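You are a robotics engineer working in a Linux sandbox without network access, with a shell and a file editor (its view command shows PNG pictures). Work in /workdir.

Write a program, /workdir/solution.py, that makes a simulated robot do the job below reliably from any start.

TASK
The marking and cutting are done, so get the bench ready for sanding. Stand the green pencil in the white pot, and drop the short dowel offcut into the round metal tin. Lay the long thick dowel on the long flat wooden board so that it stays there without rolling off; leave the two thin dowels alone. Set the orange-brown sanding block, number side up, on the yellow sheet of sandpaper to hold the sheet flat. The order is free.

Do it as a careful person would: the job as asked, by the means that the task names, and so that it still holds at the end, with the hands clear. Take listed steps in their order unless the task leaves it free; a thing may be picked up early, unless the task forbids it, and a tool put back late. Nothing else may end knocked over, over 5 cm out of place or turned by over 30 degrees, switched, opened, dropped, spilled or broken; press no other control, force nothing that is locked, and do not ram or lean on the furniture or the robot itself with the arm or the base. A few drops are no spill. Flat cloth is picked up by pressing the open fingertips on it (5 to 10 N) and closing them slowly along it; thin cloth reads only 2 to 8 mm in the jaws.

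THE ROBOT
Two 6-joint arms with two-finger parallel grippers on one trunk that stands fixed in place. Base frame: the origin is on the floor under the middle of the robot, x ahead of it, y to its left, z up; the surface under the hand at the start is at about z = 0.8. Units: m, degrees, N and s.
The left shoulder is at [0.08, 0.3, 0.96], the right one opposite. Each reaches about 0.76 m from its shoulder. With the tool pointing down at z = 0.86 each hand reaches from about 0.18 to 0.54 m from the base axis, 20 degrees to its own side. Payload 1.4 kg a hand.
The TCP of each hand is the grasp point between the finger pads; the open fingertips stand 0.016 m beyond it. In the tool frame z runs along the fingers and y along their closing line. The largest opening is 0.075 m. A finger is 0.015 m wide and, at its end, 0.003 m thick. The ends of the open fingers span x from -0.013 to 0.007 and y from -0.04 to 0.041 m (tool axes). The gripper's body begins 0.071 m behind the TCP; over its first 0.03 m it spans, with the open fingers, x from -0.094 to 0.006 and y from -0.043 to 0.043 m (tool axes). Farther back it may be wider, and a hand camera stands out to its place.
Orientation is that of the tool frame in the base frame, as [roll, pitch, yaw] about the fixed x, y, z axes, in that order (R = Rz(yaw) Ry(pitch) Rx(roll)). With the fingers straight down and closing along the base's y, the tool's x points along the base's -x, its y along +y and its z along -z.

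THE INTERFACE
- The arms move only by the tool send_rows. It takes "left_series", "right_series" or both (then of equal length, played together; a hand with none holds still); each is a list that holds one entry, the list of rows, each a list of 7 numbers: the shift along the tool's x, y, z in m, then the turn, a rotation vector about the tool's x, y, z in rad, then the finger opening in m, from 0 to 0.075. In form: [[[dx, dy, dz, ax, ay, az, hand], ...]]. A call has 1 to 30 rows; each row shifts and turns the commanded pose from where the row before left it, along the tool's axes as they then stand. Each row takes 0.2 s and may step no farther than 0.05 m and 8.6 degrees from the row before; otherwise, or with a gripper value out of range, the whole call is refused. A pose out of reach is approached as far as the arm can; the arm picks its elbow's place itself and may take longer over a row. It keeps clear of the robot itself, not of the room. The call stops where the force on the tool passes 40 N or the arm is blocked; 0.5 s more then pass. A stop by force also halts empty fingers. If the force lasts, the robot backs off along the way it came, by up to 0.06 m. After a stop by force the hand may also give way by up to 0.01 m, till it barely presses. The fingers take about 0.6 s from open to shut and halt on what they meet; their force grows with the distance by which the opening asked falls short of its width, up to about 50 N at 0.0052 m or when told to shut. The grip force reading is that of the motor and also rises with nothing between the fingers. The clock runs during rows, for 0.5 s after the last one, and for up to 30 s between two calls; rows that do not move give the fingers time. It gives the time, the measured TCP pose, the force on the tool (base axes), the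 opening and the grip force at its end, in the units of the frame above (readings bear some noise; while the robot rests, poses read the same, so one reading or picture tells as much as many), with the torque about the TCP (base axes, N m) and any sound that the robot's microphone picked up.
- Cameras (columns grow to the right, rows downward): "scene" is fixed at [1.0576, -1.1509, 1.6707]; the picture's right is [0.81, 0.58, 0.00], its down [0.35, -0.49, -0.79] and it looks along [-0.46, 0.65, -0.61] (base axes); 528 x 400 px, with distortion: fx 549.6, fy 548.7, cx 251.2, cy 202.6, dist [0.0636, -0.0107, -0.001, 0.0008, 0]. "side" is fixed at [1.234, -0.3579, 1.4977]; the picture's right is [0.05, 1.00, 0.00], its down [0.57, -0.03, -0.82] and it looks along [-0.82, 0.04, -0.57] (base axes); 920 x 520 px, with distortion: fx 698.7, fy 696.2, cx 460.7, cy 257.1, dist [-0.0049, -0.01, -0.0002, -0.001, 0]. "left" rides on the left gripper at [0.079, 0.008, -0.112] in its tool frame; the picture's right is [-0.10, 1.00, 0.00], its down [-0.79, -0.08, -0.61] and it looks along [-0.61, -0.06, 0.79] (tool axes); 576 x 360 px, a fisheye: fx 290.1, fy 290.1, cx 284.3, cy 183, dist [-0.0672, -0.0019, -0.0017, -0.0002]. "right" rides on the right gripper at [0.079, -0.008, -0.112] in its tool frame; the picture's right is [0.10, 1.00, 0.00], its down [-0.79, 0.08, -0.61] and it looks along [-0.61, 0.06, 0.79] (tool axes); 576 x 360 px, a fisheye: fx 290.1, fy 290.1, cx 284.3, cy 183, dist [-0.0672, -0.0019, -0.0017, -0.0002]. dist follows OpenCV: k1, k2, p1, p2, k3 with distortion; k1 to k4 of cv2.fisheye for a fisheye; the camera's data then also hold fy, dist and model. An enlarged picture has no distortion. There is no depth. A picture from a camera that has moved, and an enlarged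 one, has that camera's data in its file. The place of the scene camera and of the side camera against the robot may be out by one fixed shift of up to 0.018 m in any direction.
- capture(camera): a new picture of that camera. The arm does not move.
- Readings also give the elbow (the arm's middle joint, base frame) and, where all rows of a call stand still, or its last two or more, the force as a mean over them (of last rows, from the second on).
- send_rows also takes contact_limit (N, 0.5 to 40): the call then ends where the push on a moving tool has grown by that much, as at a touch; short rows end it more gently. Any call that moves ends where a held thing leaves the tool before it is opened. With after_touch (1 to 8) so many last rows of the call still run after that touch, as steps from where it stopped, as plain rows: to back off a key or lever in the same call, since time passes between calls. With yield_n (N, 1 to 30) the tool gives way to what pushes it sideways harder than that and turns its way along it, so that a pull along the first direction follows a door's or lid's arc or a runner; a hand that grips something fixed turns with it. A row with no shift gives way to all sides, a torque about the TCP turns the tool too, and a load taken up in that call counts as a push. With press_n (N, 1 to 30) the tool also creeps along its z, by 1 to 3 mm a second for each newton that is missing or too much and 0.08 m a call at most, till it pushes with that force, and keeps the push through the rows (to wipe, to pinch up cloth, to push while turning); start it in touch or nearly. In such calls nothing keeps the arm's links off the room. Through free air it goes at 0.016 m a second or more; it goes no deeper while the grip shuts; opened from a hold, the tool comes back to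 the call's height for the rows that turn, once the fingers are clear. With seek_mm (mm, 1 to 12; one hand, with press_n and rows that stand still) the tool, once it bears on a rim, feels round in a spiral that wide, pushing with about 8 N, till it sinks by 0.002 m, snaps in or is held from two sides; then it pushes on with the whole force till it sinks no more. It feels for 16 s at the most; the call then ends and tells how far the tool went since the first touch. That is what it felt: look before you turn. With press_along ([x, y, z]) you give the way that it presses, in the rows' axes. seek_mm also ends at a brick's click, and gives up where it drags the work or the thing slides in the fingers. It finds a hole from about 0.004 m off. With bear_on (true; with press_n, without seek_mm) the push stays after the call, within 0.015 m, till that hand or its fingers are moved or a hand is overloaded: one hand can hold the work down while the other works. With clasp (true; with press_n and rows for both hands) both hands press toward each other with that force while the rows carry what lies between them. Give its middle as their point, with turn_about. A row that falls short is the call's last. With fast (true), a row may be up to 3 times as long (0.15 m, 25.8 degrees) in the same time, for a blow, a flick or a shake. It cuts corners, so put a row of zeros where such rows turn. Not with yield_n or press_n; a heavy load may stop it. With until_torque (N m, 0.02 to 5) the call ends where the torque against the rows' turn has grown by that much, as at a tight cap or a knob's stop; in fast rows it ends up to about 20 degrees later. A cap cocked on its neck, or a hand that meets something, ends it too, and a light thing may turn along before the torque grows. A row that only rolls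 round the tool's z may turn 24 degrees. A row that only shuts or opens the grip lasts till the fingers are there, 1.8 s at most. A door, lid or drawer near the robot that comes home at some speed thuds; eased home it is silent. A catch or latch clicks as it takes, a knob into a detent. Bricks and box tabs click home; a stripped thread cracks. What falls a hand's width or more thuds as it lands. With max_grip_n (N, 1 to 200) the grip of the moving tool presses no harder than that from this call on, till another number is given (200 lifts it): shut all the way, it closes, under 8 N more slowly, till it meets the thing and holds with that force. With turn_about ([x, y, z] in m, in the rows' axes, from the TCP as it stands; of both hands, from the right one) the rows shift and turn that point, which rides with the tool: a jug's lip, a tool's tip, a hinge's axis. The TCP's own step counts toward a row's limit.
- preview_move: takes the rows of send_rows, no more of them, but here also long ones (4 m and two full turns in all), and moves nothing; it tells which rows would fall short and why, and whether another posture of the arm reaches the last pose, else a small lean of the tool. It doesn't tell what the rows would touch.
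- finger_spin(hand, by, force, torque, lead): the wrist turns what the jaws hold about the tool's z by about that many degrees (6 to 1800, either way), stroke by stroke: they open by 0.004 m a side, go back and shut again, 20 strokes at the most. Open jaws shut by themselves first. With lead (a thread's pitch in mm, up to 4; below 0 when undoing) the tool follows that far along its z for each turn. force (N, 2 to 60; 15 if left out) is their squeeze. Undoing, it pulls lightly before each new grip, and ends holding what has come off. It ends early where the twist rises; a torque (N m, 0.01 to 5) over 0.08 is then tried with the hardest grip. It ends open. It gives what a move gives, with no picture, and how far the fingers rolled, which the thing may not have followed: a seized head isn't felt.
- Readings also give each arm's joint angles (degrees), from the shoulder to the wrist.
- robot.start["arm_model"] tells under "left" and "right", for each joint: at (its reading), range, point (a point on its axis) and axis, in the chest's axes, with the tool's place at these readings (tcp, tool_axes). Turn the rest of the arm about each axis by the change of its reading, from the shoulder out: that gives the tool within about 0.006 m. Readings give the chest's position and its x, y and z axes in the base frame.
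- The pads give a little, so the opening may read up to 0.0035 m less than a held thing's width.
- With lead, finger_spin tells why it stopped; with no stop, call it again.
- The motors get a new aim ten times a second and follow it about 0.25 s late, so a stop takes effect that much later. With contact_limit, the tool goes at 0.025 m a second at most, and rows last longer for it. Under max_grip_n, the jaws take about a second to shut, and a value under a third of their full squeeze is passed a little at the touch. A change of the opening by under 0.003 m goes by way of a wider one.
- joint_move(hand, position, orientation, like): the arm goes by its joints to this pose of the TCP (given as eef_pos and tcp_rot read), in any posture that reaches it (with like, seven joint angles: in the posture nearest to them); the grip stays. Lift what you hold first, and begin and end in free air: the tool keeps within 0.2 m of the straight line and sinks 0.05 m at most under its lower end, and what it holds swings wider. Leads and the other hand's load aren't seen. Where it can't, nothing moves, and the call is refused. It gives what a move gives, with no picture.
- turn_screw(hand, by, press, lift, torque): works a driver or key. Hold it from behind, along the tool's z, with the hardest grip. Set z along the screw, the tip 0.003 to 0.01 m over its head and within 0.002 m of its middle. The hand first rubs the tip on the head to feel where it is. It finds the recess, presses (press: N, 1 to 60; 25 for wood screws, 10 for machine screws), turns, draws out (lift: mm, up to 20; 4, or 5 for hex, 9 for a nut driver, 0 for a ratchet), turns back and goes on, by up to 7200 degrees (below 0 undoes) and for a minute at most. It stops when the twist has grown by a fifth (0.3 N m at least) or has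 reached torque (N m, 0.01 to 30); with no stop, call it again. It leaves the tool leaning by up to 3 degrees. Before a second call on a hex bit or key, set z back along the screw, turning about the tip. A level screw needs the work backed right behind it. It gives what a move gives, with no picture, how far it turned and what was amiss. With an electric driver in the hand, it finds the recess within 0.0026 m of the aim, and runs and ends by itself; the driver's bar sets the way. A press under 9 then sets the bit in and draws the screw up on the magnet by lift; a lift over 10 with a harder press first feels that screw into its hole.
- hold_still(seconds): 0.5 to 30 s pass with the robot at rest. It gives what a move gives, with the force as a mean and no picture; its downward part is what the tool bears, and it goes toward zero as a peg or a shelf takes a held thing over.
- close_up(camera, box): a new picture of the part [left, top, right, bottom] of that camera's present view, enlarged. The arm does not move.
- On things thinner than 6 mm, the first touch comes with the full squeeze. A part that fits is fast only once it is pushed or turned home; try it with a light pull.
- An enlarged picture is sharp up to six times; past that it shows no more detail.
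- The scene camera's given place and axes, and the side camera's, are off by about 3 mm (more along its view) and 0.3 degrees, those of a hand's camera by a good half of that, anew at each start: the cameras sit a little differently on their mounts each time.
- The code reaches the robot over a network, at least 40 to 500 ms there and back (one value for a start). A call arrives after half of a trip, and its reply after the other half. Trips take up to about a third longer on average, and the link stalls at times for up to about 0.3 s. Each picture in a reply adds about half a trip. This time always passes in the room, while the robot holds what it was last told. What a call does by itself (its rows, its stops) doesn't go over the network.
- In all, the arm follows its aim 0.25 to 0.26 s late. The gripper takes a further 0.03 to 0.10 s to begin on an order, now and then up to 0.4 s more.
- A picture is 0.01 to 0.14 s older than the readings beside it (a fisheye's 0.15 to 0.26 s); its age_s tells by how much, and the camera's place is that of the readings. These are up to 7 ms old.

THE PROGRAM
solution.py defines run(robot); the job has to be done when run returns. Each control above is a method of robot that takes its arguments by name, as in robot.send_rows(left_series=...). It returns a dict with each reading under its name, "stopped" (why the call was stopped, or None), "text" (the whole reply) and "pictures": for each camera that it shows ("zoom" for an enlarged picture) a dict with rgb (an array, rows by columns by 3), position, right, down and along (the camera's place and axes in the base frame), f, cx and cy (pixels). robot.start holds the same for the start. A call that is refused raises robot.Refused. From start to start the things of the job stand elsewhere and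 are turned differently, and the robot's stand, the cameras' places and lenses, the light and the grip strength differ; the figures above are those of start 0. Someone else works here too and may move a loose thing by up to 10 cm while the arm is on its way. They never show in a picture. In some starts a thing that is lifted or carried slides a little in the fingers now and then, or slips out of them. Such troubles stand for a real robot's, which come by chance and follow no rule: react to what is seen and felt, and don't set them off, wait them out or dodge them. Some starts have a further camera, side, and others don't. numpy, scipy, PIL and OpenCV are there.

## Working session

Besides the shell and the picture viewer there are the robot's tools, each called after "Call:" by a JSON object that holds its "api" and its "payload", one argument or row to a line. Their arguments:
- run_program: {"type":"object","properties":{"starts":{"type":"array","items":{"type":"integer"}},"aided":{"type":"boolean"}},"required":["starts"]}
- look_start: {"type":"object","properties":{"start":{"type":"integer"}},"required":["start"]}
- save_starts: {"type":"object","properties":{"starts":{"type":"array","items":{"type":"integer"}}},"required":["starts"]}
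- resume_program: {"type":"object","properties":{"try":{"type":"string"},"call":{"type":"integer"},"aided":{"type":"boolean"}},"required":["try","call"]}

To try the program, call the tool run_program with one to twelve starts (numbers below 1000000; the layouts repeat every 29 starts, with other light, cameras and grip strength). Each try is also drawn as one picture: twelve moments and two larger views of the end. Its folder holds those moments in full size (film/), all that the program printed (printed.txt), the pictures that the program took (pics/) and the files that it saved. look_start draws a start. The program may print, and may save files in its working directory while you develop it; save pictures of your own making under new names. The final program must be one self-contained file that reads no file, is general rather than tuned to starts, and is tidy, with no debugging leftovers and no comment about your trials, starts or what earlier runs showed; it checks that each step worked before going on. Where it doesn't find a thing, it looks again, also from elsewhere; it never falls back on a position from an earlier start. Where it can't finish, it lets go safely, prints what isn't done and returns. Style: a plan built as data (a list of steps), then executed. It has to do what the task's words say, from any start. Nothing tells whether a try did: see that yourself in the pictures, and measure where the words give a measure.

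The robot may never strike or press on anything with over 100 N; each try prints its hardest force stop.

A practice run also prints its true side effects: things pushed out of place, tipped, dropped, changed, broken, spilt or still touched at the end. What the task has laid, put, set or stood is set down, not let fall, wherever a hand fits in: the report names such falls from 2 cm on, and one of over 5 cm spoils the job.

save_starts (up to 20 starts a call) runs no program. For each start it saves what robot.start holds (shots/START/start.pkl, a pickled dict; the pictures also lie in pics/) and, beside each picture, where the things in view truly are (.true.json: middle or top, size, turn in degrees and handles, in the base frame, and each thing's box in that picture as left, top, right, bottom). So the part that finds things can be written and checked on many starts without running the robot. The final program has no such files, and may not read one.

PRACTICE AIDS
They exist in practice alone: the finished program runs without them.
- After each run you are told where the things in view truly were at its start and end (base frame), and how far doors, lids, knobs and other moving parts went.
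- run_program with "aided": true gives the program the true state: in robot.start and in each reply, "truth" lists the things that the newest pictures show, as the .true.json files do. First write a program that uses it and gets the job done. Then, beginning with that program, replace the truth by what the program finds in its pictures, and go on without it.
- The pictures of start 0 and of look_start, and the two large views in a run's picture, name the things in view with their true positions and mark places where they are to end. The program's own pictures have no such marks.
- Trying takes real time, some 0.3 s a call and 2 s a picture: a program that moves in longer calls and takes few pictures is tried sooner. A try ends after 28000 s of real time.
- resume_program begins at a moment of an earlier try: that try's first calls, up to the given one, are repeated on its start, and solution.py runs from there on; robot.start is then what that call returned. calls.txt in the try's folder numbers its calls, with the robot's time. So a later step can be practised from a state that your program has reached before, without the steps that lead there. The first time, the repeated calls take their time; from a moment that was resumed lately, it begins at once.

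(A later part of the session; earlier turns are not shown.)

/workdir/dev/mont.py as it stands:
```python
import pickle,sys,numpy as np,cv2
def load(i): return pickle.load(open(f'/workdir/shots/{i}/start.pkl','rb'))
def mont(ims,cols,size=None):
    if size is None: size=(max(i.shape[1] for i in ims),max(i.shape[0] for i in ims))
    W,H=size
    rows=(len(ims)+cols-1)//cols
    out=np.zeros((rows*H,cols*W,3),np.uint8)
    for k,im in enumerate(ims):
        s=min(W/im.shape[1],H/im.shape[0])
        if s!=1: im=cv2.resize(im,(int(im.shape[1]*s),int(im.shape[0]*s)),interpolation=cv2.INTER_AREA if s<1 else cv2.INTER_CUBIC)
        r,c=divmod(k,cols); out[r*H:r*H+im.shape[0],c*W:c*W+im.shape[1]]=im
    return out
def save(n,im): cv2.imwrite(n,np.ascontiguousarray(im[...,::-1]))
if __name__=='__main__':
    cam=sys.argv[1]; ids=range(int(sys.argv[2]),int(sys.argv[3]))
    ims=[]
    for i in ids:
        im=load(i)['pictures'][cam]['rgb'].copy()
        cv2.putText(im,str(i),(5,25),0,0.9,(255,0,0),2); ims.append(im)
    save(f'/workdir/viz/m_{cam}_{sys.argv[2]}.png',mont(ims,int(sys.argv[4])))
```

```bash
cd /workdir; cat > dev/cam0.py <<'E'
import numpy as np,cv2,pickle,sys
sys.path.insert(0,'/workdir/dev')
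from mont import *
from tab import truth
def proj(p,X):
    R=np.array([p['right'],p['down'],p['along']]); c=(X-p['position'])@R.T
    fy=p.get('fy',p['f']); d=p.get('dist')
    if p.get('model')=='fisheye':
        r=np.hypot(c[:,0],c[:,1]);t=np.arctan2(r,c[:,2]);t2=t*t
        s=t*(1+t2*(d[0]+t2*(d[1]+t2*(d[2]+t2*d[3]))))/r; x,y=c[:,0]*s,c[:,1]*s; ok=t<1.35
    else:
        x,y=c[:,0]/c[:,2],c[:,1]/c[:,2]; ok=(c[:,2]>0.02)
        if d is not None:
            r2=x*x+y*y;k=1+r2*(d[0]+r2*(d[1]+r2*d[4])); ok&=r2<1.5
            x,y=x*k+2*d[2]*x*y+d[3]*(r2+2*x*x),y*k+d[2]*(r2+2*y*y)+2*d[3]*x*y
    return np.stack([p['f']*x+p['cx'],fy*y+p['cy']],-1),ok
def seg(a,b,n=40): return np.linspace(a,b,n)
def wires(T,C):
    out=[]
    for t in T:
        n=t['name']
        if 'corners' in t:
            c=np.array(t['corners']); out+=[seg(c[i],c[(i+1)%4]) for i in range(4)]; continue
        if 'size' not in t or 'centre' not in t: continue
        c=np.array(t['centre']);s=np.array(t['size'])/2;y=np.radians(t['yaw']);u=np.array([np.cos(y),np.sin(y),0]);v=np.array([-u[1],u[0],0]);w=np.array([0,0,1.])
        a=np.linspace(0,2*np.pi,60)[:,None]
        if n in('pen pot','dowel end','scrap tin'):
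            out+=[c+s[0]*(np.cos(a)*u+np.sin(a)*v)+k*s[2]*w for k in(-1,1)]
        elif 'dowel' in n or n=='pencil':
            e=np.cross(u,c-C);e/=np.linalg.norm(e)
            out+=[seg(c-s[0]*u+k*s[1]*e,c+s[0]*u+k*s[1]*e,80) for k in(-1,1)]
            out+=[c+k*s[0]*u+s[1]*(np.cos(a)*w+np.sin(a)*v) for k in(-1,1)]
        elif 'block' in n or 'board' in n:
            for i in(-1,1):
                for j in(-1,1):
                    out+=[seg(c-s[0]*u+i*s[1]*v+j*s[2]*w,c+s[0]*u+i*s[1]*v+j*s[2]*w),seg(c+i*s[0]*u-s[1]*v+j*s[2]*w,c+i*s[0]*u+s[1]*v+j*s[2]*w),seg(c+i*s[0]*u+j*s[1]*v-s[2]*w,c+i*s[0]*u+j*s[1]*v+s[2]*w)]
    return out
def draw(p,T,S=1):
    im=cv2.resize(p['rgb'],None,fx=S,fy=S,interpolation=cv2.INTER_CUBIC)
    for X in wires(T,p['position']):
        uv,ok=proj(p,X); uv=(uv+.5)*S-.5
        for i in range(len(uv)-1):
            if ok[i] and ok[i+1]: cv2.line(im,tuple((uv[i]*16).astype(int)),tuple((uv[i+1]*16).astype(int)),(0,255,255),1,cv2.LINE_AA,4)
    return im
if __name__=='__main__':
    L=pickle.load(open(sys.argv[1],'rb'));T=L[0]['truth']
    ims=[draw(l['pictures']['right'],T) for l in L if 'right' in l['pictures']]
    save('viz/a.png',mont(ims[:15],3))
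    save('viz/b.png',mont([draw(l['pictures']['zoom'],T) for l in L if 'zoom' in l['pictures']],2,(920,576)))
E
python3 dev/cam0.py runs/003_start0/log.pkl
```

```text
(no output)
```

View /workdir/viz/a.png

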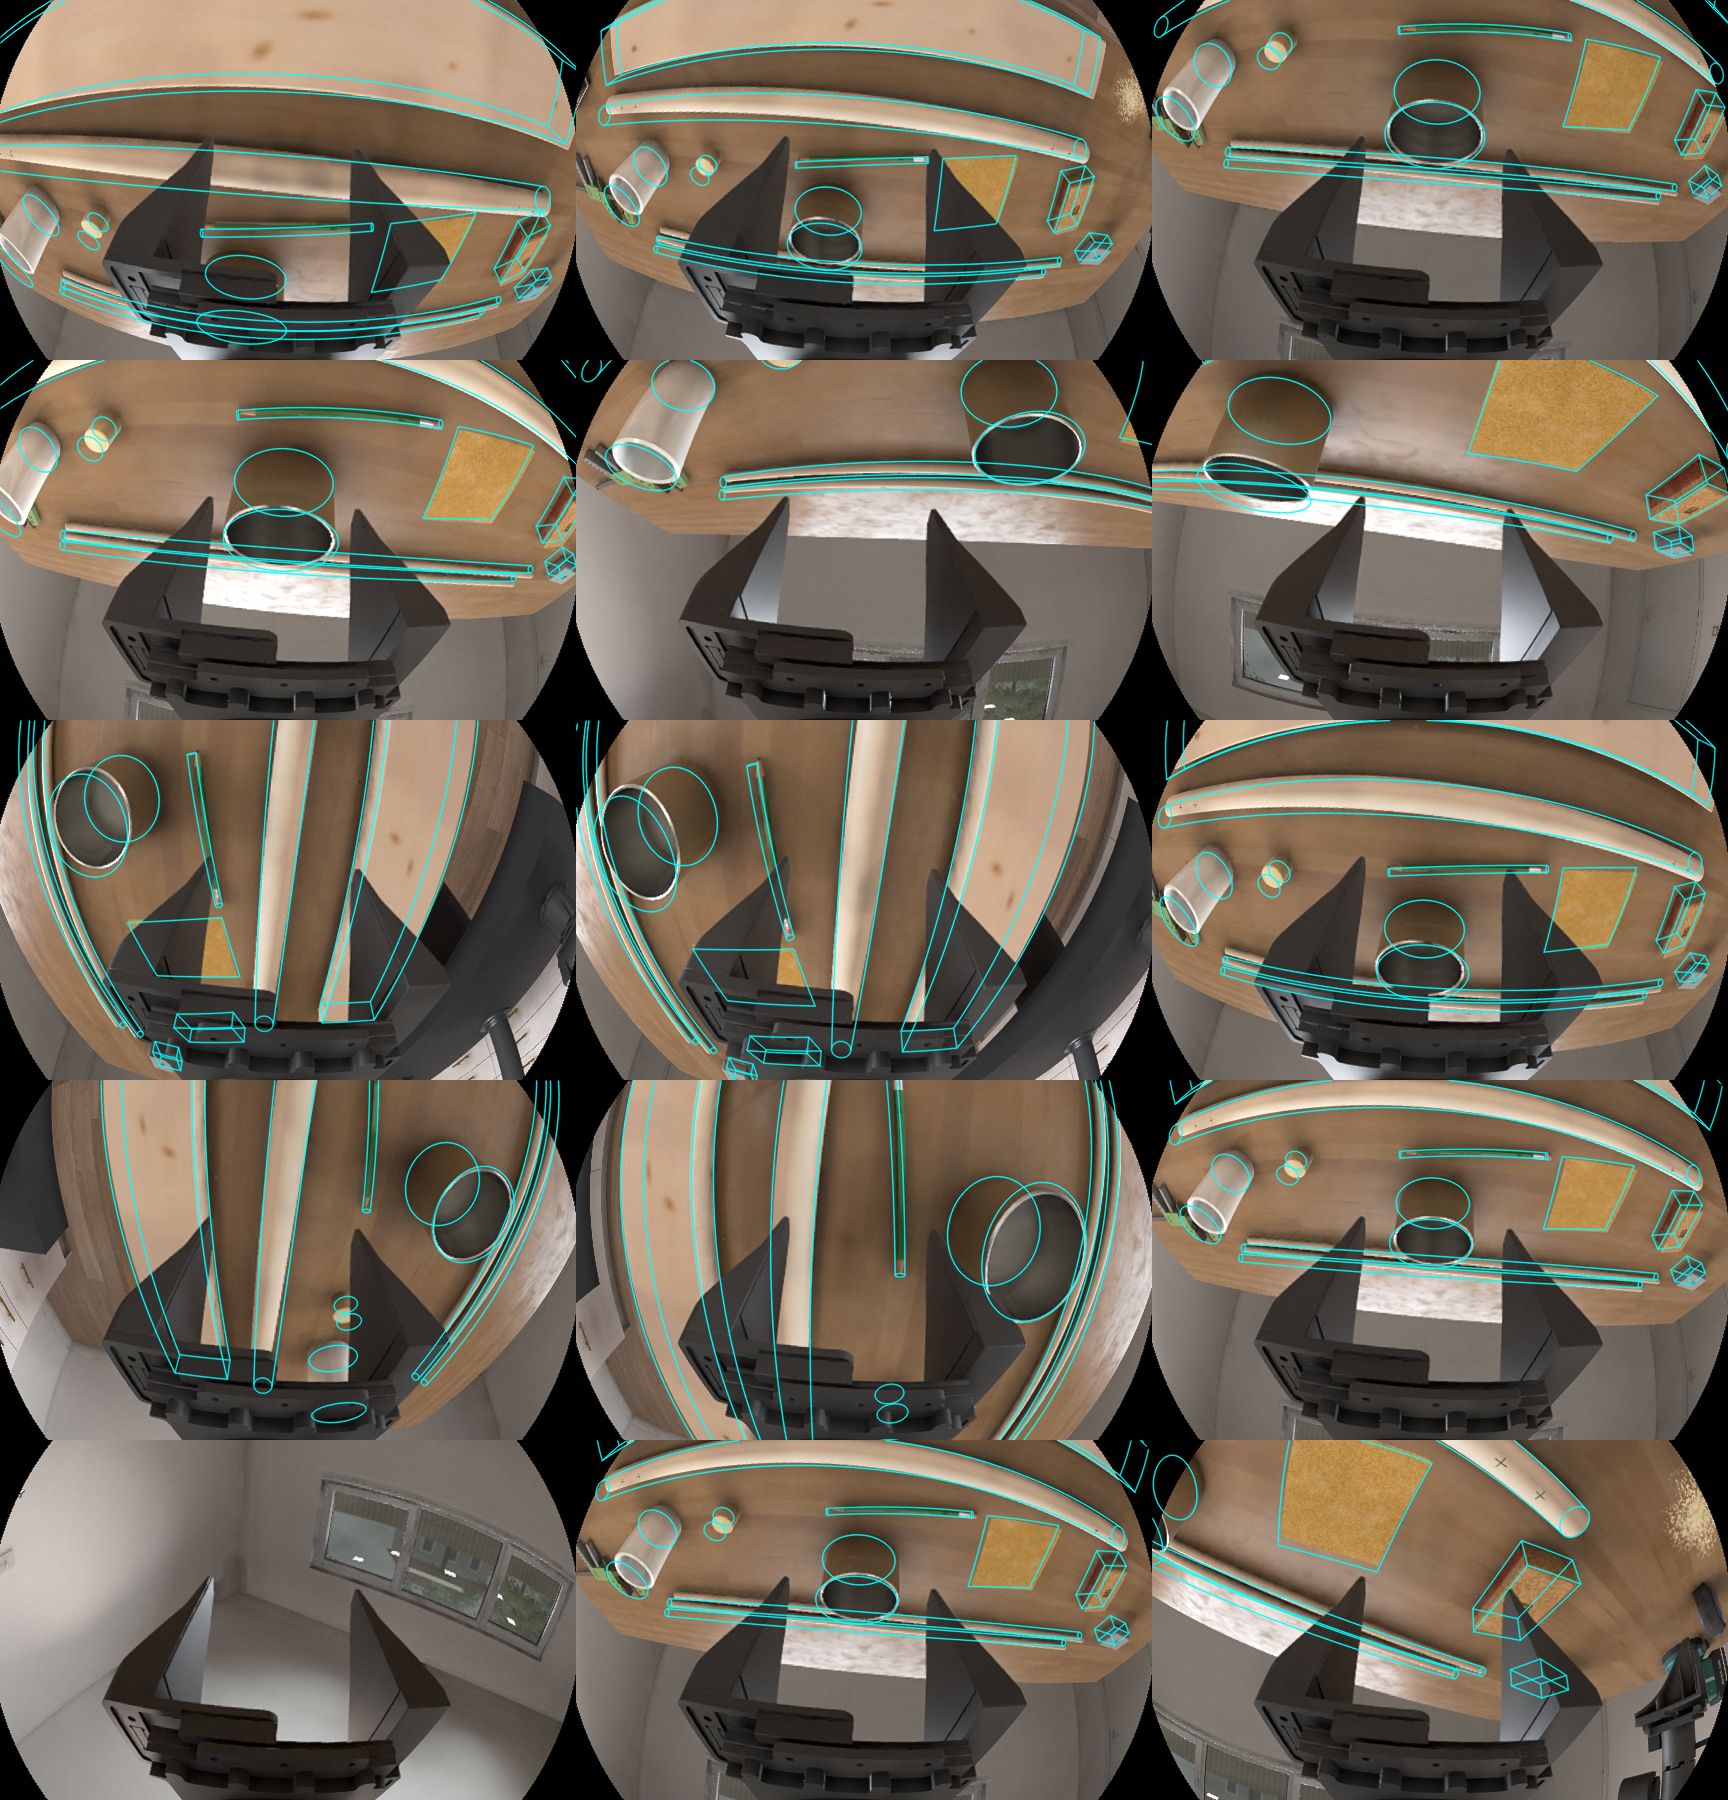

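View /workdir/viz/b.png

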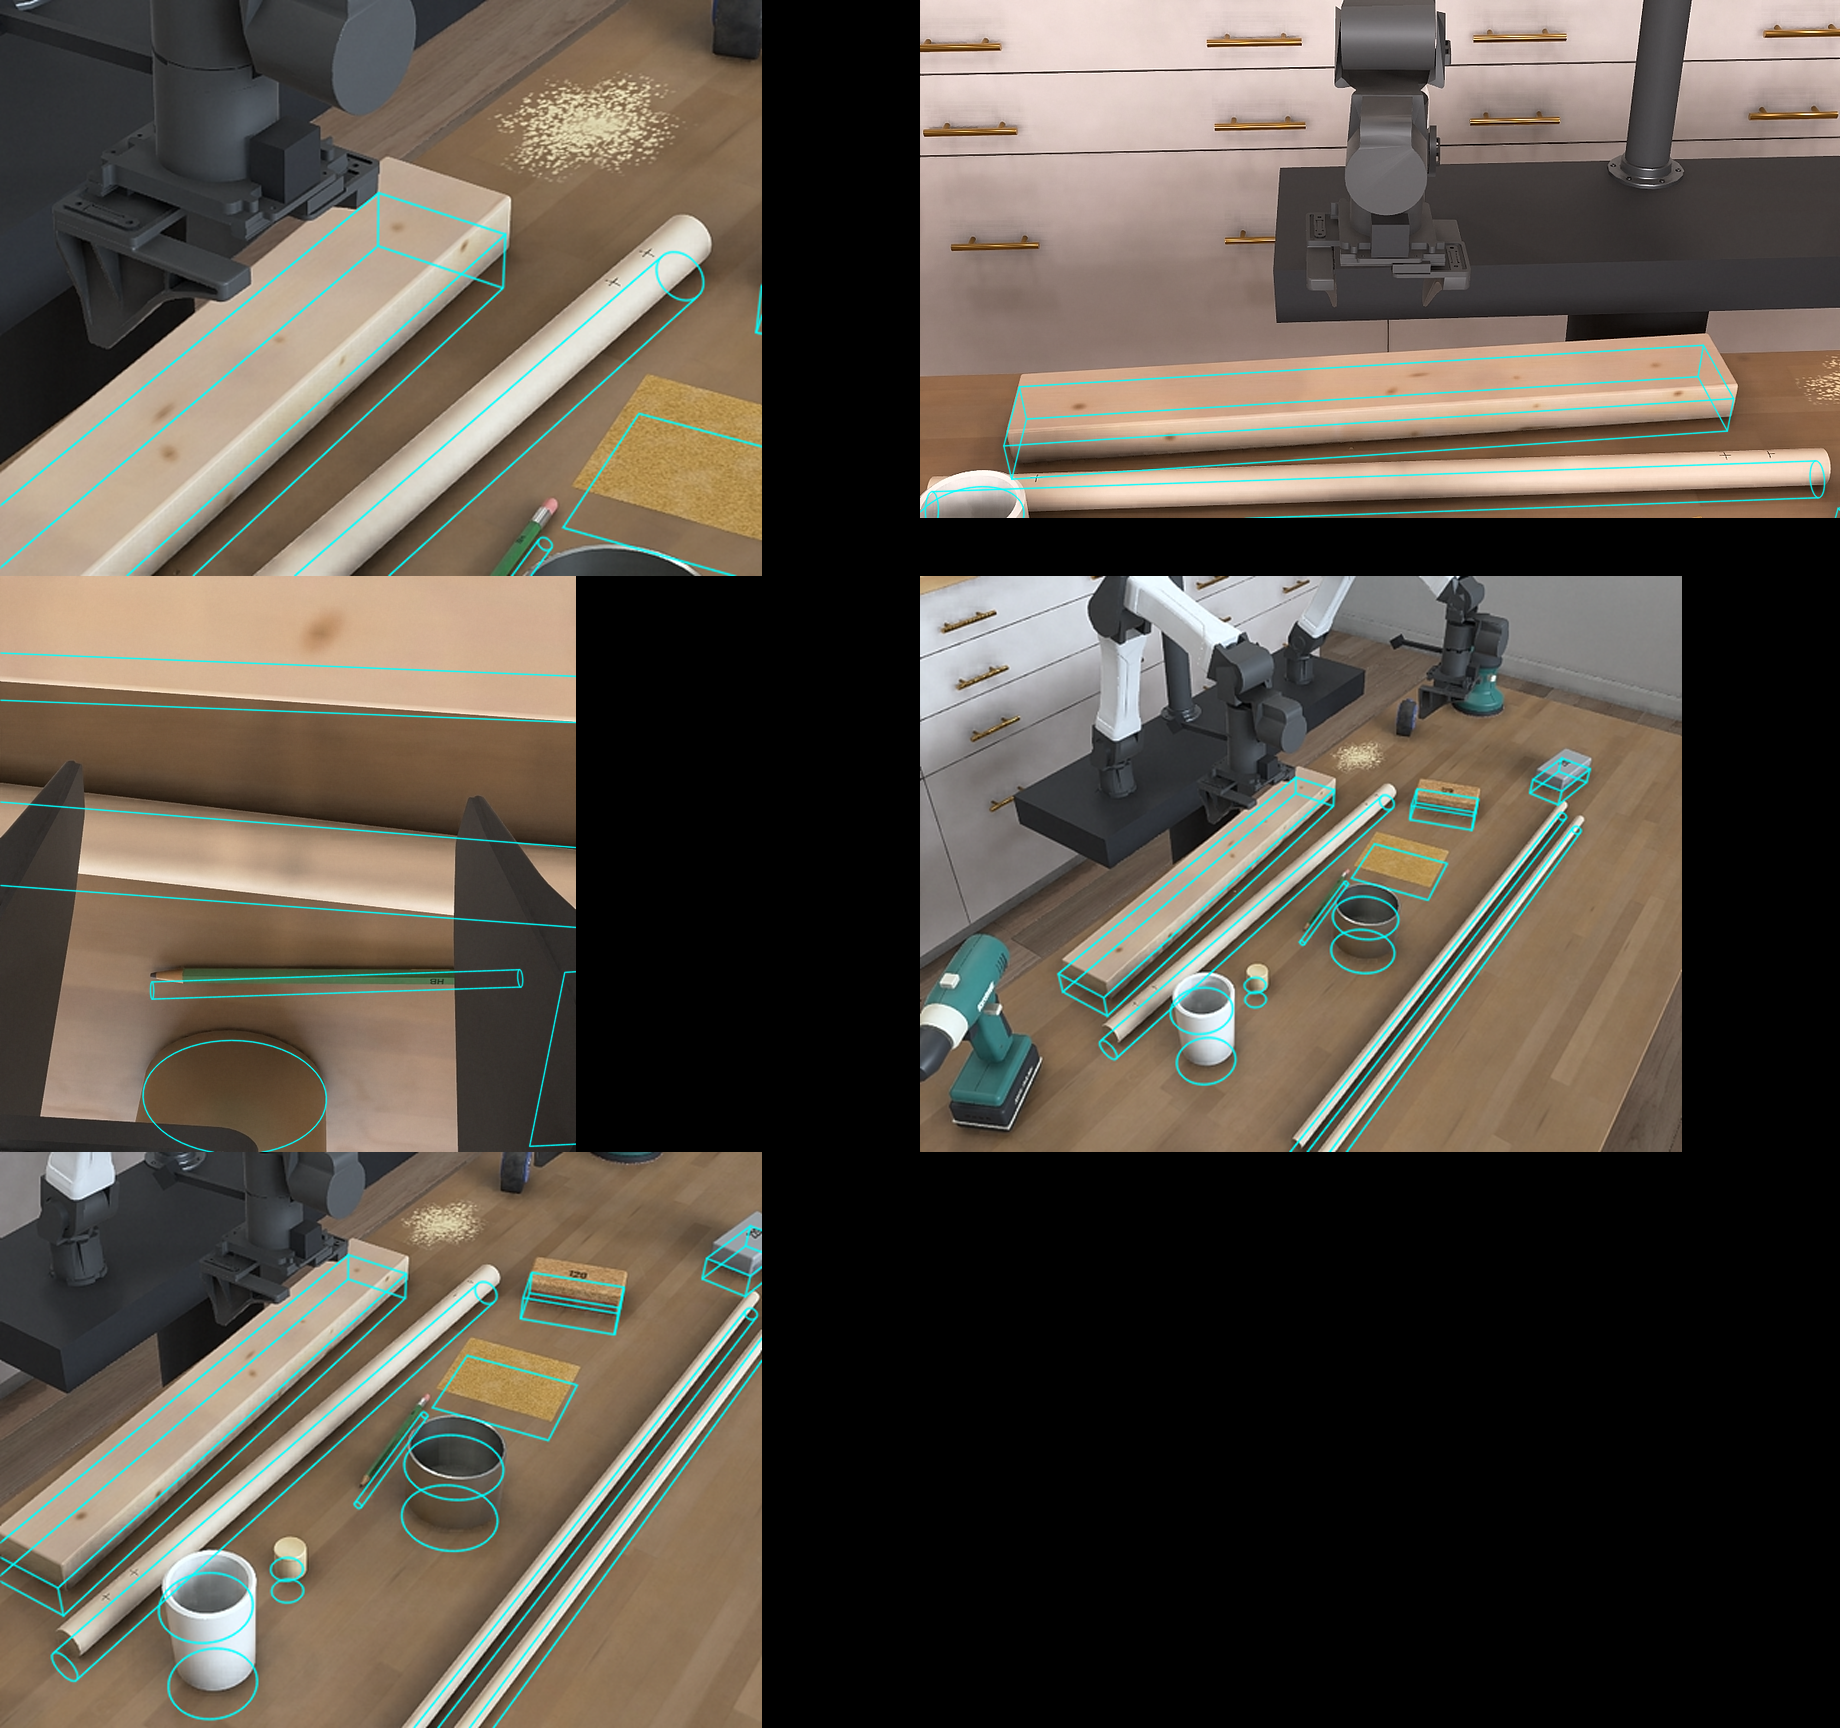

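```bash
cd /workdir; cat > dev/pnp.py <<'E'
import json,numpy as np,sys,pickle
sys.path.insert(0,'/workdir/dev')
from cam0 import *
from scipy.optimize import least_squares
from scipy.spatial.transform import Rotation as Ro
np.set_printoptions(precision=1,suppress=True,linewidth=200)
def moved(p,x):
    Q=Ro.from_rotvec(x[3:]).as_matrix(); q=dict(p)
    q['position']=p['position']+x[:3]
    for k in('right','down','along'): q[k]=Q@p[k]
    return q
def pnp(p,T):
    H,W=p['rgb'].shape[:2]; it=[]
    for t in T:
        if 'box' not in t: continue
        if p.get('model')=='fisheye' and ('board' in t['name'] or t['name'] in('thin dowel','thick four-spot dowel')): continue
        w=wires([t],p['position'])
        if w: it.append((np.vstack(w),np.array(t['box'],float)))
    def res(x):
        q=moved(p,x);r=[]
        for X,b in it:
            uv,ok=proj(q,X); m=np.r_[uv.min(0),uv.max(0)]
            use=(b>[1,1,1,1])&(b<[W-2,H-2,W-2,H-2])&ok.all()
            r+=list((m-b)*use)
        return np.r_[r,x[:3]/0.05,x[3:]/0.2]
    s=least_squares(res,np.zeros(6),loss='soft_l1',x_scale=0.01)
    return s.x,np.median(abs(s.fun)),len(it)
if __name__=='__main__':
  out={}
  for i in range(40):
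    s=load(i);o=f'{i:2d} '
    for c in('scene','side','right','left'):
        T=json.load(open(f'shots/{i}/pics/000_{c}.true.json'))['things']
        p=s['pictures'][c];x,r,n=pnp(p,T); out[i,c]=x
        d=x[:3]
        if c in('left','right'): d=d+np.cross(x[3:],np.array(s[c+'_eef_pos'])-p['position'])
        o+=f"{c[:2]} {np.round(d*1000).astype(int)} {np.degrees(x[3:])} {r:.1f}/{n} | "
    print(o)
  pickle.dump(out,open('dev/pnp.pkl','wb'))
E
python3 dev/pnp.py
```

```text
 0 sc [ 12 -11 -18] [-0.1  0.4  0.1] 0.4/11 | si [  2  -6 -13] [ 0.3 -0.1  0.1] 0.4/10 | ri [-10   1  -4] [-2.1 -5.1  0.3] 1.4/7 | le [-21  16  40] [ 0.5  4.2 10.1] 1.0/5 | 
 1 sc [  2   2 -10] [0. 0. 0.] 0.5/8 | si [  9   2 -18] [-0.1  0.6 -0.1] 0.3/8 | ri [-19 -47  27] [-0.3  3.9  1.7] 1.5/5 | le [-50  31  62] [ 3.  -0.2  2.8] 2.9/5 | 
 2 sc [  0   0 -16] [0.1 0.1 0.2] 0.4/8 | si [-12   7 -10] [-0.1 -0.4 -0.4] 0.5/8 | ri [-16 -34  22] [ 2.9  4.6 -0.3] 1.0/5 | le [  9  -2 -25] [-2.2  2.6  0.1] 0.7/6 | 
 3 sc [ -3   3 -19] [ 0.5 -0.3  0.1] 0.4/9 | si [-1  5 -3] [-0.3  0.1 -0.1] 0.4/9 | ri [-62 -35   8] [ 1.4 -0.5 -4.1] 1.1/4 | le [-19   6  61] [ 4.5  7.  -0.2] 1.0/4 | 
 4 sc [  4   6 -22] [0.1 0.  0.1] 0.3/11 | si [  5   3 -12] [ 0.1 -0.  -0.1] 0.5/11 | ri [-11  -1  -1] [-0.4 -3.   2.4] 1.4/7 | le [-22  42  98] [ 6.7  5.5 -1.6] 1.4/5 | 
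 5 sc [  9  -3 -15] [-0.1  0.3 -0.1] 0.3/8 | si [  2  -4 -13] [ 0.   0.1 -0.1] 0.3/9 | ri [-67 -11  23] [0.4 2.1 0.5] 0.7/4 | le [ 67   6 -62] [-6.5  5.3 -8. ] 1.1/4 | 
 6 sc [ 4 -1 -9] [ 0.4 -0.3  0.2] 0.4/9 | si [ 0 -2 -7] [-0.  -0.1 -0.2] 0.4/8 | ri [-12 -12  66] [2.  5.4 0.6] 1.2/4 | le [19  4  3] [-2.1  3.5 -1.5] 0.6/6 | 
 7 sc [ 11  -3 -11] [-0.   0.3 -0. ] 0.2/8 | si [  8  -4 -18] [-0.   0.6  0. ] 0.4/8 | ri [ 16  -3 -15] [3.  0.1 1.5] 0.3/6 | le [-1  7 24] [3.2 1.9 0.3] 0.5/5 | 
 8 sc [ 5 -1 -8] [0.2 0.2 0.1] 0.3/7 | si [  5  -2 -11] [ 0.   0.2 -0.1] 0.4/8 | ri [19 20  0] [4.4 0.1 1.1] 1.2/4 | le [  4   0 -20] [-2.1  4.9 -3.7] 2.4/5 | 
 9 sc [  4  12 -34] [-0.8  1.   0.7] 0.5/10 | si [ 16   0 -16] [-0.1  0.6 -0.1] 0.6/11 | ri [-4 -1 -1] [ 2.6  1.4 -3.4] 1.0/7 | le [-39  38  58] [2.5 2.  0.1] 0.8/5 | 
10 sc [  3   9 -15] [-0.1  0.3  0. ] 0.3/8 | si [  5   3 -17] [-0.   0.4  0.2] 0.6/9 | ri [-38 -24  47] [2.1 3.9 0.2] 1.0/5 | le [-6  6 12] [ 1.   0.1 -1.4] 1.3/7 | 
11 sc [  1   3 -10] [ 0.1  0.5 -0.3] 0.4/9 | si [ 9 -1 -7] [ 0.3  0.5 -0.1] 0.4/8 | ri [16 10 45] [-0.1  6.7  2.1] 0.8/4 | le [-4 23  9] [2.1 2.4 0.1] 1.9/5 | 
12 sc [10 -5 -3] [-0.1  0.  -0. ] 0.3/10 | si [ 0 -7 -9] [ 0.1 -0.1  0. ] 0.5/11 | ri [-2 -1  2] [-2.9 -3.2  5.1] 1.0/6 | le [-13  49  58] [-0.2 12.9  2.5] 1.1/5 | 
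13 sc [  3   2 -13] [ 0.   0.2 -0.1] 0.3/8 | si [10 -3 -9] [-0.1  0.3  0.2] 0.3/9 | ri [-11   8  23] [1.5 2.5 0.5] 0.7/4 | le [-15  26  79] [ 6.9 14.9  2.9] 1.4/5 | 
14 sc [15 -6 -9] [0.2 0.1 0.2] 0.4/8 | si [ 16  -1 -15] [0.1 0.4 0. ] 0.3/8 | ri [-14 -41  39] [-1.7  4.7  5.6] 1.5/6 | le [-21   3  43] [2.2 2.3 4.4] 0.8/6 | 
15 sc [ 12  -1 -12] [0.  0.2 0.1] 0.5/11 | si [-12  14 -12] [-0.3 -0.4  0.5] 0.5/11 | ri [-4  0  5] [-0.1  1.   1. ] 1.5/6 | le [-13  -2  18] [ 0.1 -0.3  3.3] 0.4/5 | 
16 sc [  8  -4 -10] [-0.   0.4  0.1] 0.3/9 | si [ 11   2 -14] [ 0.1  0.4 -0.1] 0.3/8 | ri [-20   7  43] [0.6 4.1 4.1] 0.9/4 | le [ 2  5 22] [3.2 4.1 1.2] 0.7/5 | 
17 sc [ 10  -4 -23] [-0.1  0.8 -0.1] 0.4/8 | si [  6  -2 -12] [0.  0.1 0. ] 0.4/8 | ri [-53  -2  44] [-3.2 -0.2 -1.6] 1.5/5 | le [-39  62 153] [ 8.5 14.1  3.4] 0.9/4 | 
18 sc [11  3 -2] [-0.2  0.6 -0.3] 0.4/11 | si [ 3 -4 -9] [ 0.2  0.  -0. ] 0.5/11 | ri [-5 -3  7] [1.5 5.1 3. ] 1.6/6 | le [-57  44  56] [3.2 0.4 2. ] 1.8/6 | 
19 sc [ 7  2 -8] [ 0.6 -0.  -0.2] 0.2/8 | si [ 1  4 -9] [-0.2 -0.1  0. ] 0.4/9 | ri [44 12 74] [-1.3 10.9  2.6] 1.7/4 | le [-21  -1  29] [3.5 2.8 0.5] 2.9/6 | 
20 sc [ 10  -1 -14] [ 0.   0.6 -0.1] 0.3/8 | si [ 8 -7 -4] [ 0.5  0.4 -0.2] 0.3/8 | ri [ 18   1 -21] [2.7 0.1 1.1] 0.7/6 | le [ 2  4 18] [3.6 0.5 1. ] 0.8/5 | 
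21 sc [ -3  -6 -18] [ 0.3  0.  -0.4] 0.6/11 | si [  2   4 -13] [-0.1  0.3 -0.1] 0.4/11 | ri [2 0 5] [0.8 2.8 3.1] 0.8/7 | le [-38 -30 119] [12.1 13.6  7.5] 1.3/4 | 
22 sc [ -3   6 -18] [-0.5 -0.1  0.7] 0.4/10 | si [  8   4 -10] [-0.   0.5 -0.1] 0.3/11 | ri [ 4 -3 -2] [-0.7  0.8 -1.6] 0.8/7 | le [-19   0 -18] [-2.9 -1.6  0.7] 1.1/5 | 
23 sc [  1   1 -14] [-0.3  0.2  0. ] 0.4/11 | si [-13  -7  -5] [ 0.3 -0.7 -0.1] 0.5/10 | ri [-3 -2 -1] [ 0.2 -3.6 -1.1] 0.9/6 | le [-2  6 15] [ 1.1  2.1 -0.1] 0.5/5 | 
24 sc [-7  0  4] [ 0.4 -0.9  0. ] 0.3/10 | si [ 2  0 -7] [0.1 0.1 0.3] 0.5/11 | ri [-1 -7  1] [-0.4 -2.5  3.7] 1.0/7 | le [0 5 8] [ 0.6  2.8 -1.9] 0.6/4 | 
25 sc [-2 -1 -4] [-0.2  0.  -0. ] 0.3/11 | si [ 10  -6 -15] [ 0.4  0.4 -0.3] 0.5/11 | ri [ 0 -3  1] [ 0.9  3.5 -1.9] 0.7/6 | le [34 11 12] [-0.4 11.8 -1. ] 0.7/4 | 
26 sc [-5 -5 -8] [ 0.2 -0.4 -0.2] 0.2/8 | si [-3 -1 -9] [-0.2 -0.1 -0.1] 0.5/9 | ri [ 18 -30  10] [-1.1  3.8  5. ] 0.9/5 | le [-9 69 86] [ 4.2 12.5 -2.2] 1.5/4 | 
27 sc [ -1  -3 -11] [ 0.   0.  -0.1] 0.4/8 | si [-2 -4 -9] [ 0.1 -0.4 -0. ] 0.3/9 | ri [ 0  1 55] [ 1.5  8.  -1.6] 1.5/4 | le [20 10 23] [2.6 6.2 1.4] 0.6/4 | 
28 sc [  8  -2 -17] [0.2 0.6 0.6] 0.3/8 | si [ 5 -2 -8] [ 0.1  0.4 -0.2] 0.3/8 | ri [-92 -19  18] [2.9 3.5 0.2] 0.7/4 | le [ 5  7 13] [ 0.4  0.6 -0.8] 0.9/6 | 
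29 sc [10 -9 13] [ 0.9  0.6 -0.1] 0.3/7 | si [10  2 -1] [-0.2  0.9 -0.4] 0.4/8 | ri [19 -1 -1] [-1.3  1.5  2.3] 0.9/5 | le [-16  39  34] [-2.1  5.5  8.1] 0.7/5 | 
30 sc [ 5 -8 -6] [ 0.5  0.3 -0.2] 0.3/7 | si [  0   4 -15] [-0.   0.4 -0.1] 0.3/8 | ri [ -9 -44  31] [-0.4  5.4  2.4] 1.7/5 | le [-81 102 134] [3.1 2.8 0.7] 2.4/6 | 
31 sc [-20   8 -11] [-0.6 -0.5 -0.8] 0.4/8 | si [ 2  0 -8] [-0.1  0.1 -0. ] 0.4/8 | ri [ -2 -17  13] [3.  4.3 0.2] 1.2/5 | le [-10   4 -33] [-2.2 -0.   0.9] 0.8/5 | 
32 sc [-7  8 -9] [-0.1 -0.5 -0.1] 0.2/9 | si [  5   2 -11] [ 0.3  0.1 -0.1] 0.4/9 | ri [-56 -35   7] [ 1.4  0.2 -3.9] 0.8/4 | le [-16   1  65] [4.8 9.2 0.3] 0.9/4 | 
33 sc [  5  -4 -13] [ 0.3  0.1 -0.3] 0.5/10 | si [ 3 -6 -2] [-0.2 -0.  -0.2] 0.3/11 | ri [-11  -1   0] [-0.5 -3.   2.5] 1.4/7 | le [-26  49  91] [ 5.8  3.6 -2.5] 0.8/5 | 
34 sc [ -1  -2 -17] [ 0.  -0.  -0.1] 0.5/8 | si [ 10  -3 -19] [0.  0.6 0.1] 0.3/8 | ri [-76 -16  18] [1.  2.2 0. ] 0.5/4 | le [ 27 -15 -14] [-2.6  9.1 -2.6] 1.1/5 | 
35 sc [  7  -3 -16] [ 0.4  0.1 -0.3] 0.4/9 | si [ 13   0 -16] [ 0.1  0.3 -0.1] 0.4/8 | ri [-19 -17  74] [2.3 6.5 0.2] 1.4/4 | le [20  7  6] [-1.9  4.2 -1.8] 0.6/6 | 
36 sc [  2  -6 -11] [ 0.1  0.1 -0.2] 0.3/9 | si [ 15  -4 -20] [ 0.1  1.1 -0.1] 0.3/8 | ri [ 16  -2 -13] [2.7 0.3 1.5] 0.4/6 | le [3 1 4] [1.3 2.8 1.2] 0.3/4 | 
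37 sc [  4   2 -13] [-0.2  0.3  0.5] 0.4/8 | si [-4 -4 -9] [0.1 0.2 0.1] 0.4/8 | ri [39 28  1] [4.4 0.3 2.2] 1.2/4 | le [ -8  14 -12] [-2.4  4.4 -3.3] 2.1/5 | 
38 sc [ -7  10 -23] [-0.7  0.5  0.5] 0.4/10 | si [  9   2 -10] [ 0.2  0.3 -0.1] 0.6/11 | ri [-12  -1   3] [ 1.3 -1.6 -4.4] 0.8/6 | le [-27  49  52] [ 1.8  1.3 -1.1] 1.2/4 | 
39 sc [ 11   5 -22] [-0.   0.4 -0. ] 0.3/9 | si [ 9  5 -7] [ 0.1  0.6 -0. ] 0.4/8 | ri [-40 -19  52] [ 1.6  4.4 -0.4] 0.9/5 | le [-4  2 12] [ 1.1  0.7 -1.2] 1.2/7 | 
```

```bash
cd /workdir; cat > dev/exhead.py <<'E'
import numpy as np, pickle, time
from scipy.spatial.transform import Rotation as Ro
LOG=[]
def frame(yaw,tilt,roll=0):
    return Ro.from_euler('ZXY',[yaw,roll,-tilt],degrees=True).as_matrix()@np.diag([-1.,1,-1])
def pose(r,h): return np.array(r[h+'_eef_pos']),Ro.from_euler('xyz',r[h+'_tcp_rot'],degrees=True).as_matrix()
def rows(p0,R0,p1,R1,w,step=0.04,turn=8):
    rv=Ro.from_matrix(R0.T@R1).as_rotvec()
    n=max(1,int(np.ceil(max(np.linalg.norm(p1-p0)/step,np.degrees(np.linalg.norm(rv))/turn))))
    out=[];R=R0
    for i in range(n):
        out.append([*map(float,R.T@(p1-p0)/n),*map(float,rv/n),w]); R=R@Ro.from_rotvec(rv/n).as_matrix()
    return out
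def log(tag,r,**kw):
    d={k:v for k,v in r.items() if k!='pictures'}
    d['pictures']={c:{k:p[k] for k in p} for c,p in r.get('pictures',{}).items()}
    d['tag']=tag; d.update(kw); LOG.append(d); return r
class Arm:
    def __init__(s,robot,h): s.robot=robot;s.h=h;s.p,s.R=pose(robot.start,h);s.w=0.075
    def go(s,q,Q=None,w=None,step=0.04,still=2,**kw):
        q=np.array(q,float); Q=s.R if Q is None else Q
        if w is not None: s.w=w
        r=s.robot.send_rows(**{s.h+'_series':[rows(s.p,s.R,q,Q,s.w,step)+[[0,0,0,0,0,0,s.w]]*still]},**kw); s.p,s.R=q,Q
        s.r=log('move',r,cmd=(q,Q),hand=s.h)
        if r['stopped']: print('STOP',r['stopped'])
        return r
    def pic(s): return log('cap',s.robot.capture(camera=s.h),hand=s.h,read={k:v for k,v in s.r.items() if k!='pictures'})
def zoom(robot,c,X,half):
    p=robot.start['pictures'][c]; v=np.array([p['right'],p['down'],p['along']])@(np.array(X)-p['position'])
    u=v[:2]/v[2]*p['f']+[p['cx'],p['cy']]; h=half/v[2]*p['f']; H,W=p['rgb'].shape[:2]
    try: return log('zoom',robot.close_up(camera=c,box=[int(max(0,u[0]-h)),int(max(0,u[1]-h)),int(min(W,u[0]+h)),int(min(H,u[1]+h))]),cam=c)
    except robot.Refused as e: print('refused',e)
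E
cat dev/exhead.py > solution.py; cat >> solution.py <<'E'
def run(robot):
    log('start',robot.start); T={t['name']:t for t in robot.start['truth']}
    A=Arm(robot,'right');B=Arm(robot,'left')
    A.go(A.p+[0,0,0.1]);B.go(B.p+[0,0,0.12]);B.pic()
    P=[((0.40,-0.30,1.0),0,0),((0.50,-0.33,0.95),0,20),((0.50,-0.33,0.90),0,20),((0.50,-0.33,0.95),0,20),((0.53,-0.42,0.95),-15,35),((0.52,-0.18,0.90),10,35),((0.42,-0.33,0.95),90,0),((0.42,-0.33,0.89),90,0),((0.47,-0.33,0.89),90,-30),((0.47,-0.33,0.93),90,20),
       ((0.42,-0.33,0.95),0,0),((0.42,-0.33,0.95),-90,0),((0.47,-0.33,0.90),-90,-20),((0.30,-0.33,0.92),-90,0),((0.42,-0.33,1.0),0,20),((0.48,-0.05,0.92),30,20),((0.35,-0.15,0.95),30,0),((0.35,-0.5,0.97),-20,0),((0.35,-0.33,0.95),0,0)]
    for q,y,tl in P:
        A.go(q,frame(y,tl));A.pic()
    A.go((0.30,-0.4,1.0),frame(0,0))
    for q,y,tl in [((0.42,0.15,0.98),-20,0),((0.5,0.1,0.92),-25,15),((0.5,0.1,0.90),-70,0),((0.48,0.1,0.90),30,0),((0.5,-0.08,0.92),-40,30),((0.42,0.15,0.98),-20,0),((0.35,0.3,1.05),0,0)]:
        B.go(q,frame(y,tl));B.pic()
    for c in('scene','side'): log('cap',robot.capture(camera=c),cam=c)
    if abs(T['pencil']['centre'][0]-0.47)<0.01 and abs(T['pencil']['centre'][1]+0.32)<0.01:
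        for n in('pen pot','scrap tin','dowel end','pencil','coarse sanding block'):
            for c in('scene','side'): zoom(robot,c,T[n]['centre'],0.1)
        for y in(0,90,-90):
            A.go((0.45,-0.33,0.95),frame(y,0),w=0.075)
            for c in('scene','side'): zoom(robot,c,A.p+[0,0,0.06],0.13)
        A.go((0.45,-0.33,1.0),frame(0,0))
        A.go((0.55,-0.33,1.05),frame(0,85))
        for w in(0.075,0.06,0.03,0.008,0.0):
            A.go(A.p,w=w,still=4);A.pic()
            if w in(0.075,0.0): 
                for c in('scene','side'): zoom(robot,c,A.p+[-0.05,0,0],0.12)
        B.go((0.45,0.3,1.1),frame(0,85))
        for w in(0.075,0.03,0.0):
            B.go(B.p,w=w,still=4);B.pic()
    pickle.dump(LOG,open('log.pkl','wb'))
E
```

```text
(no output)
```

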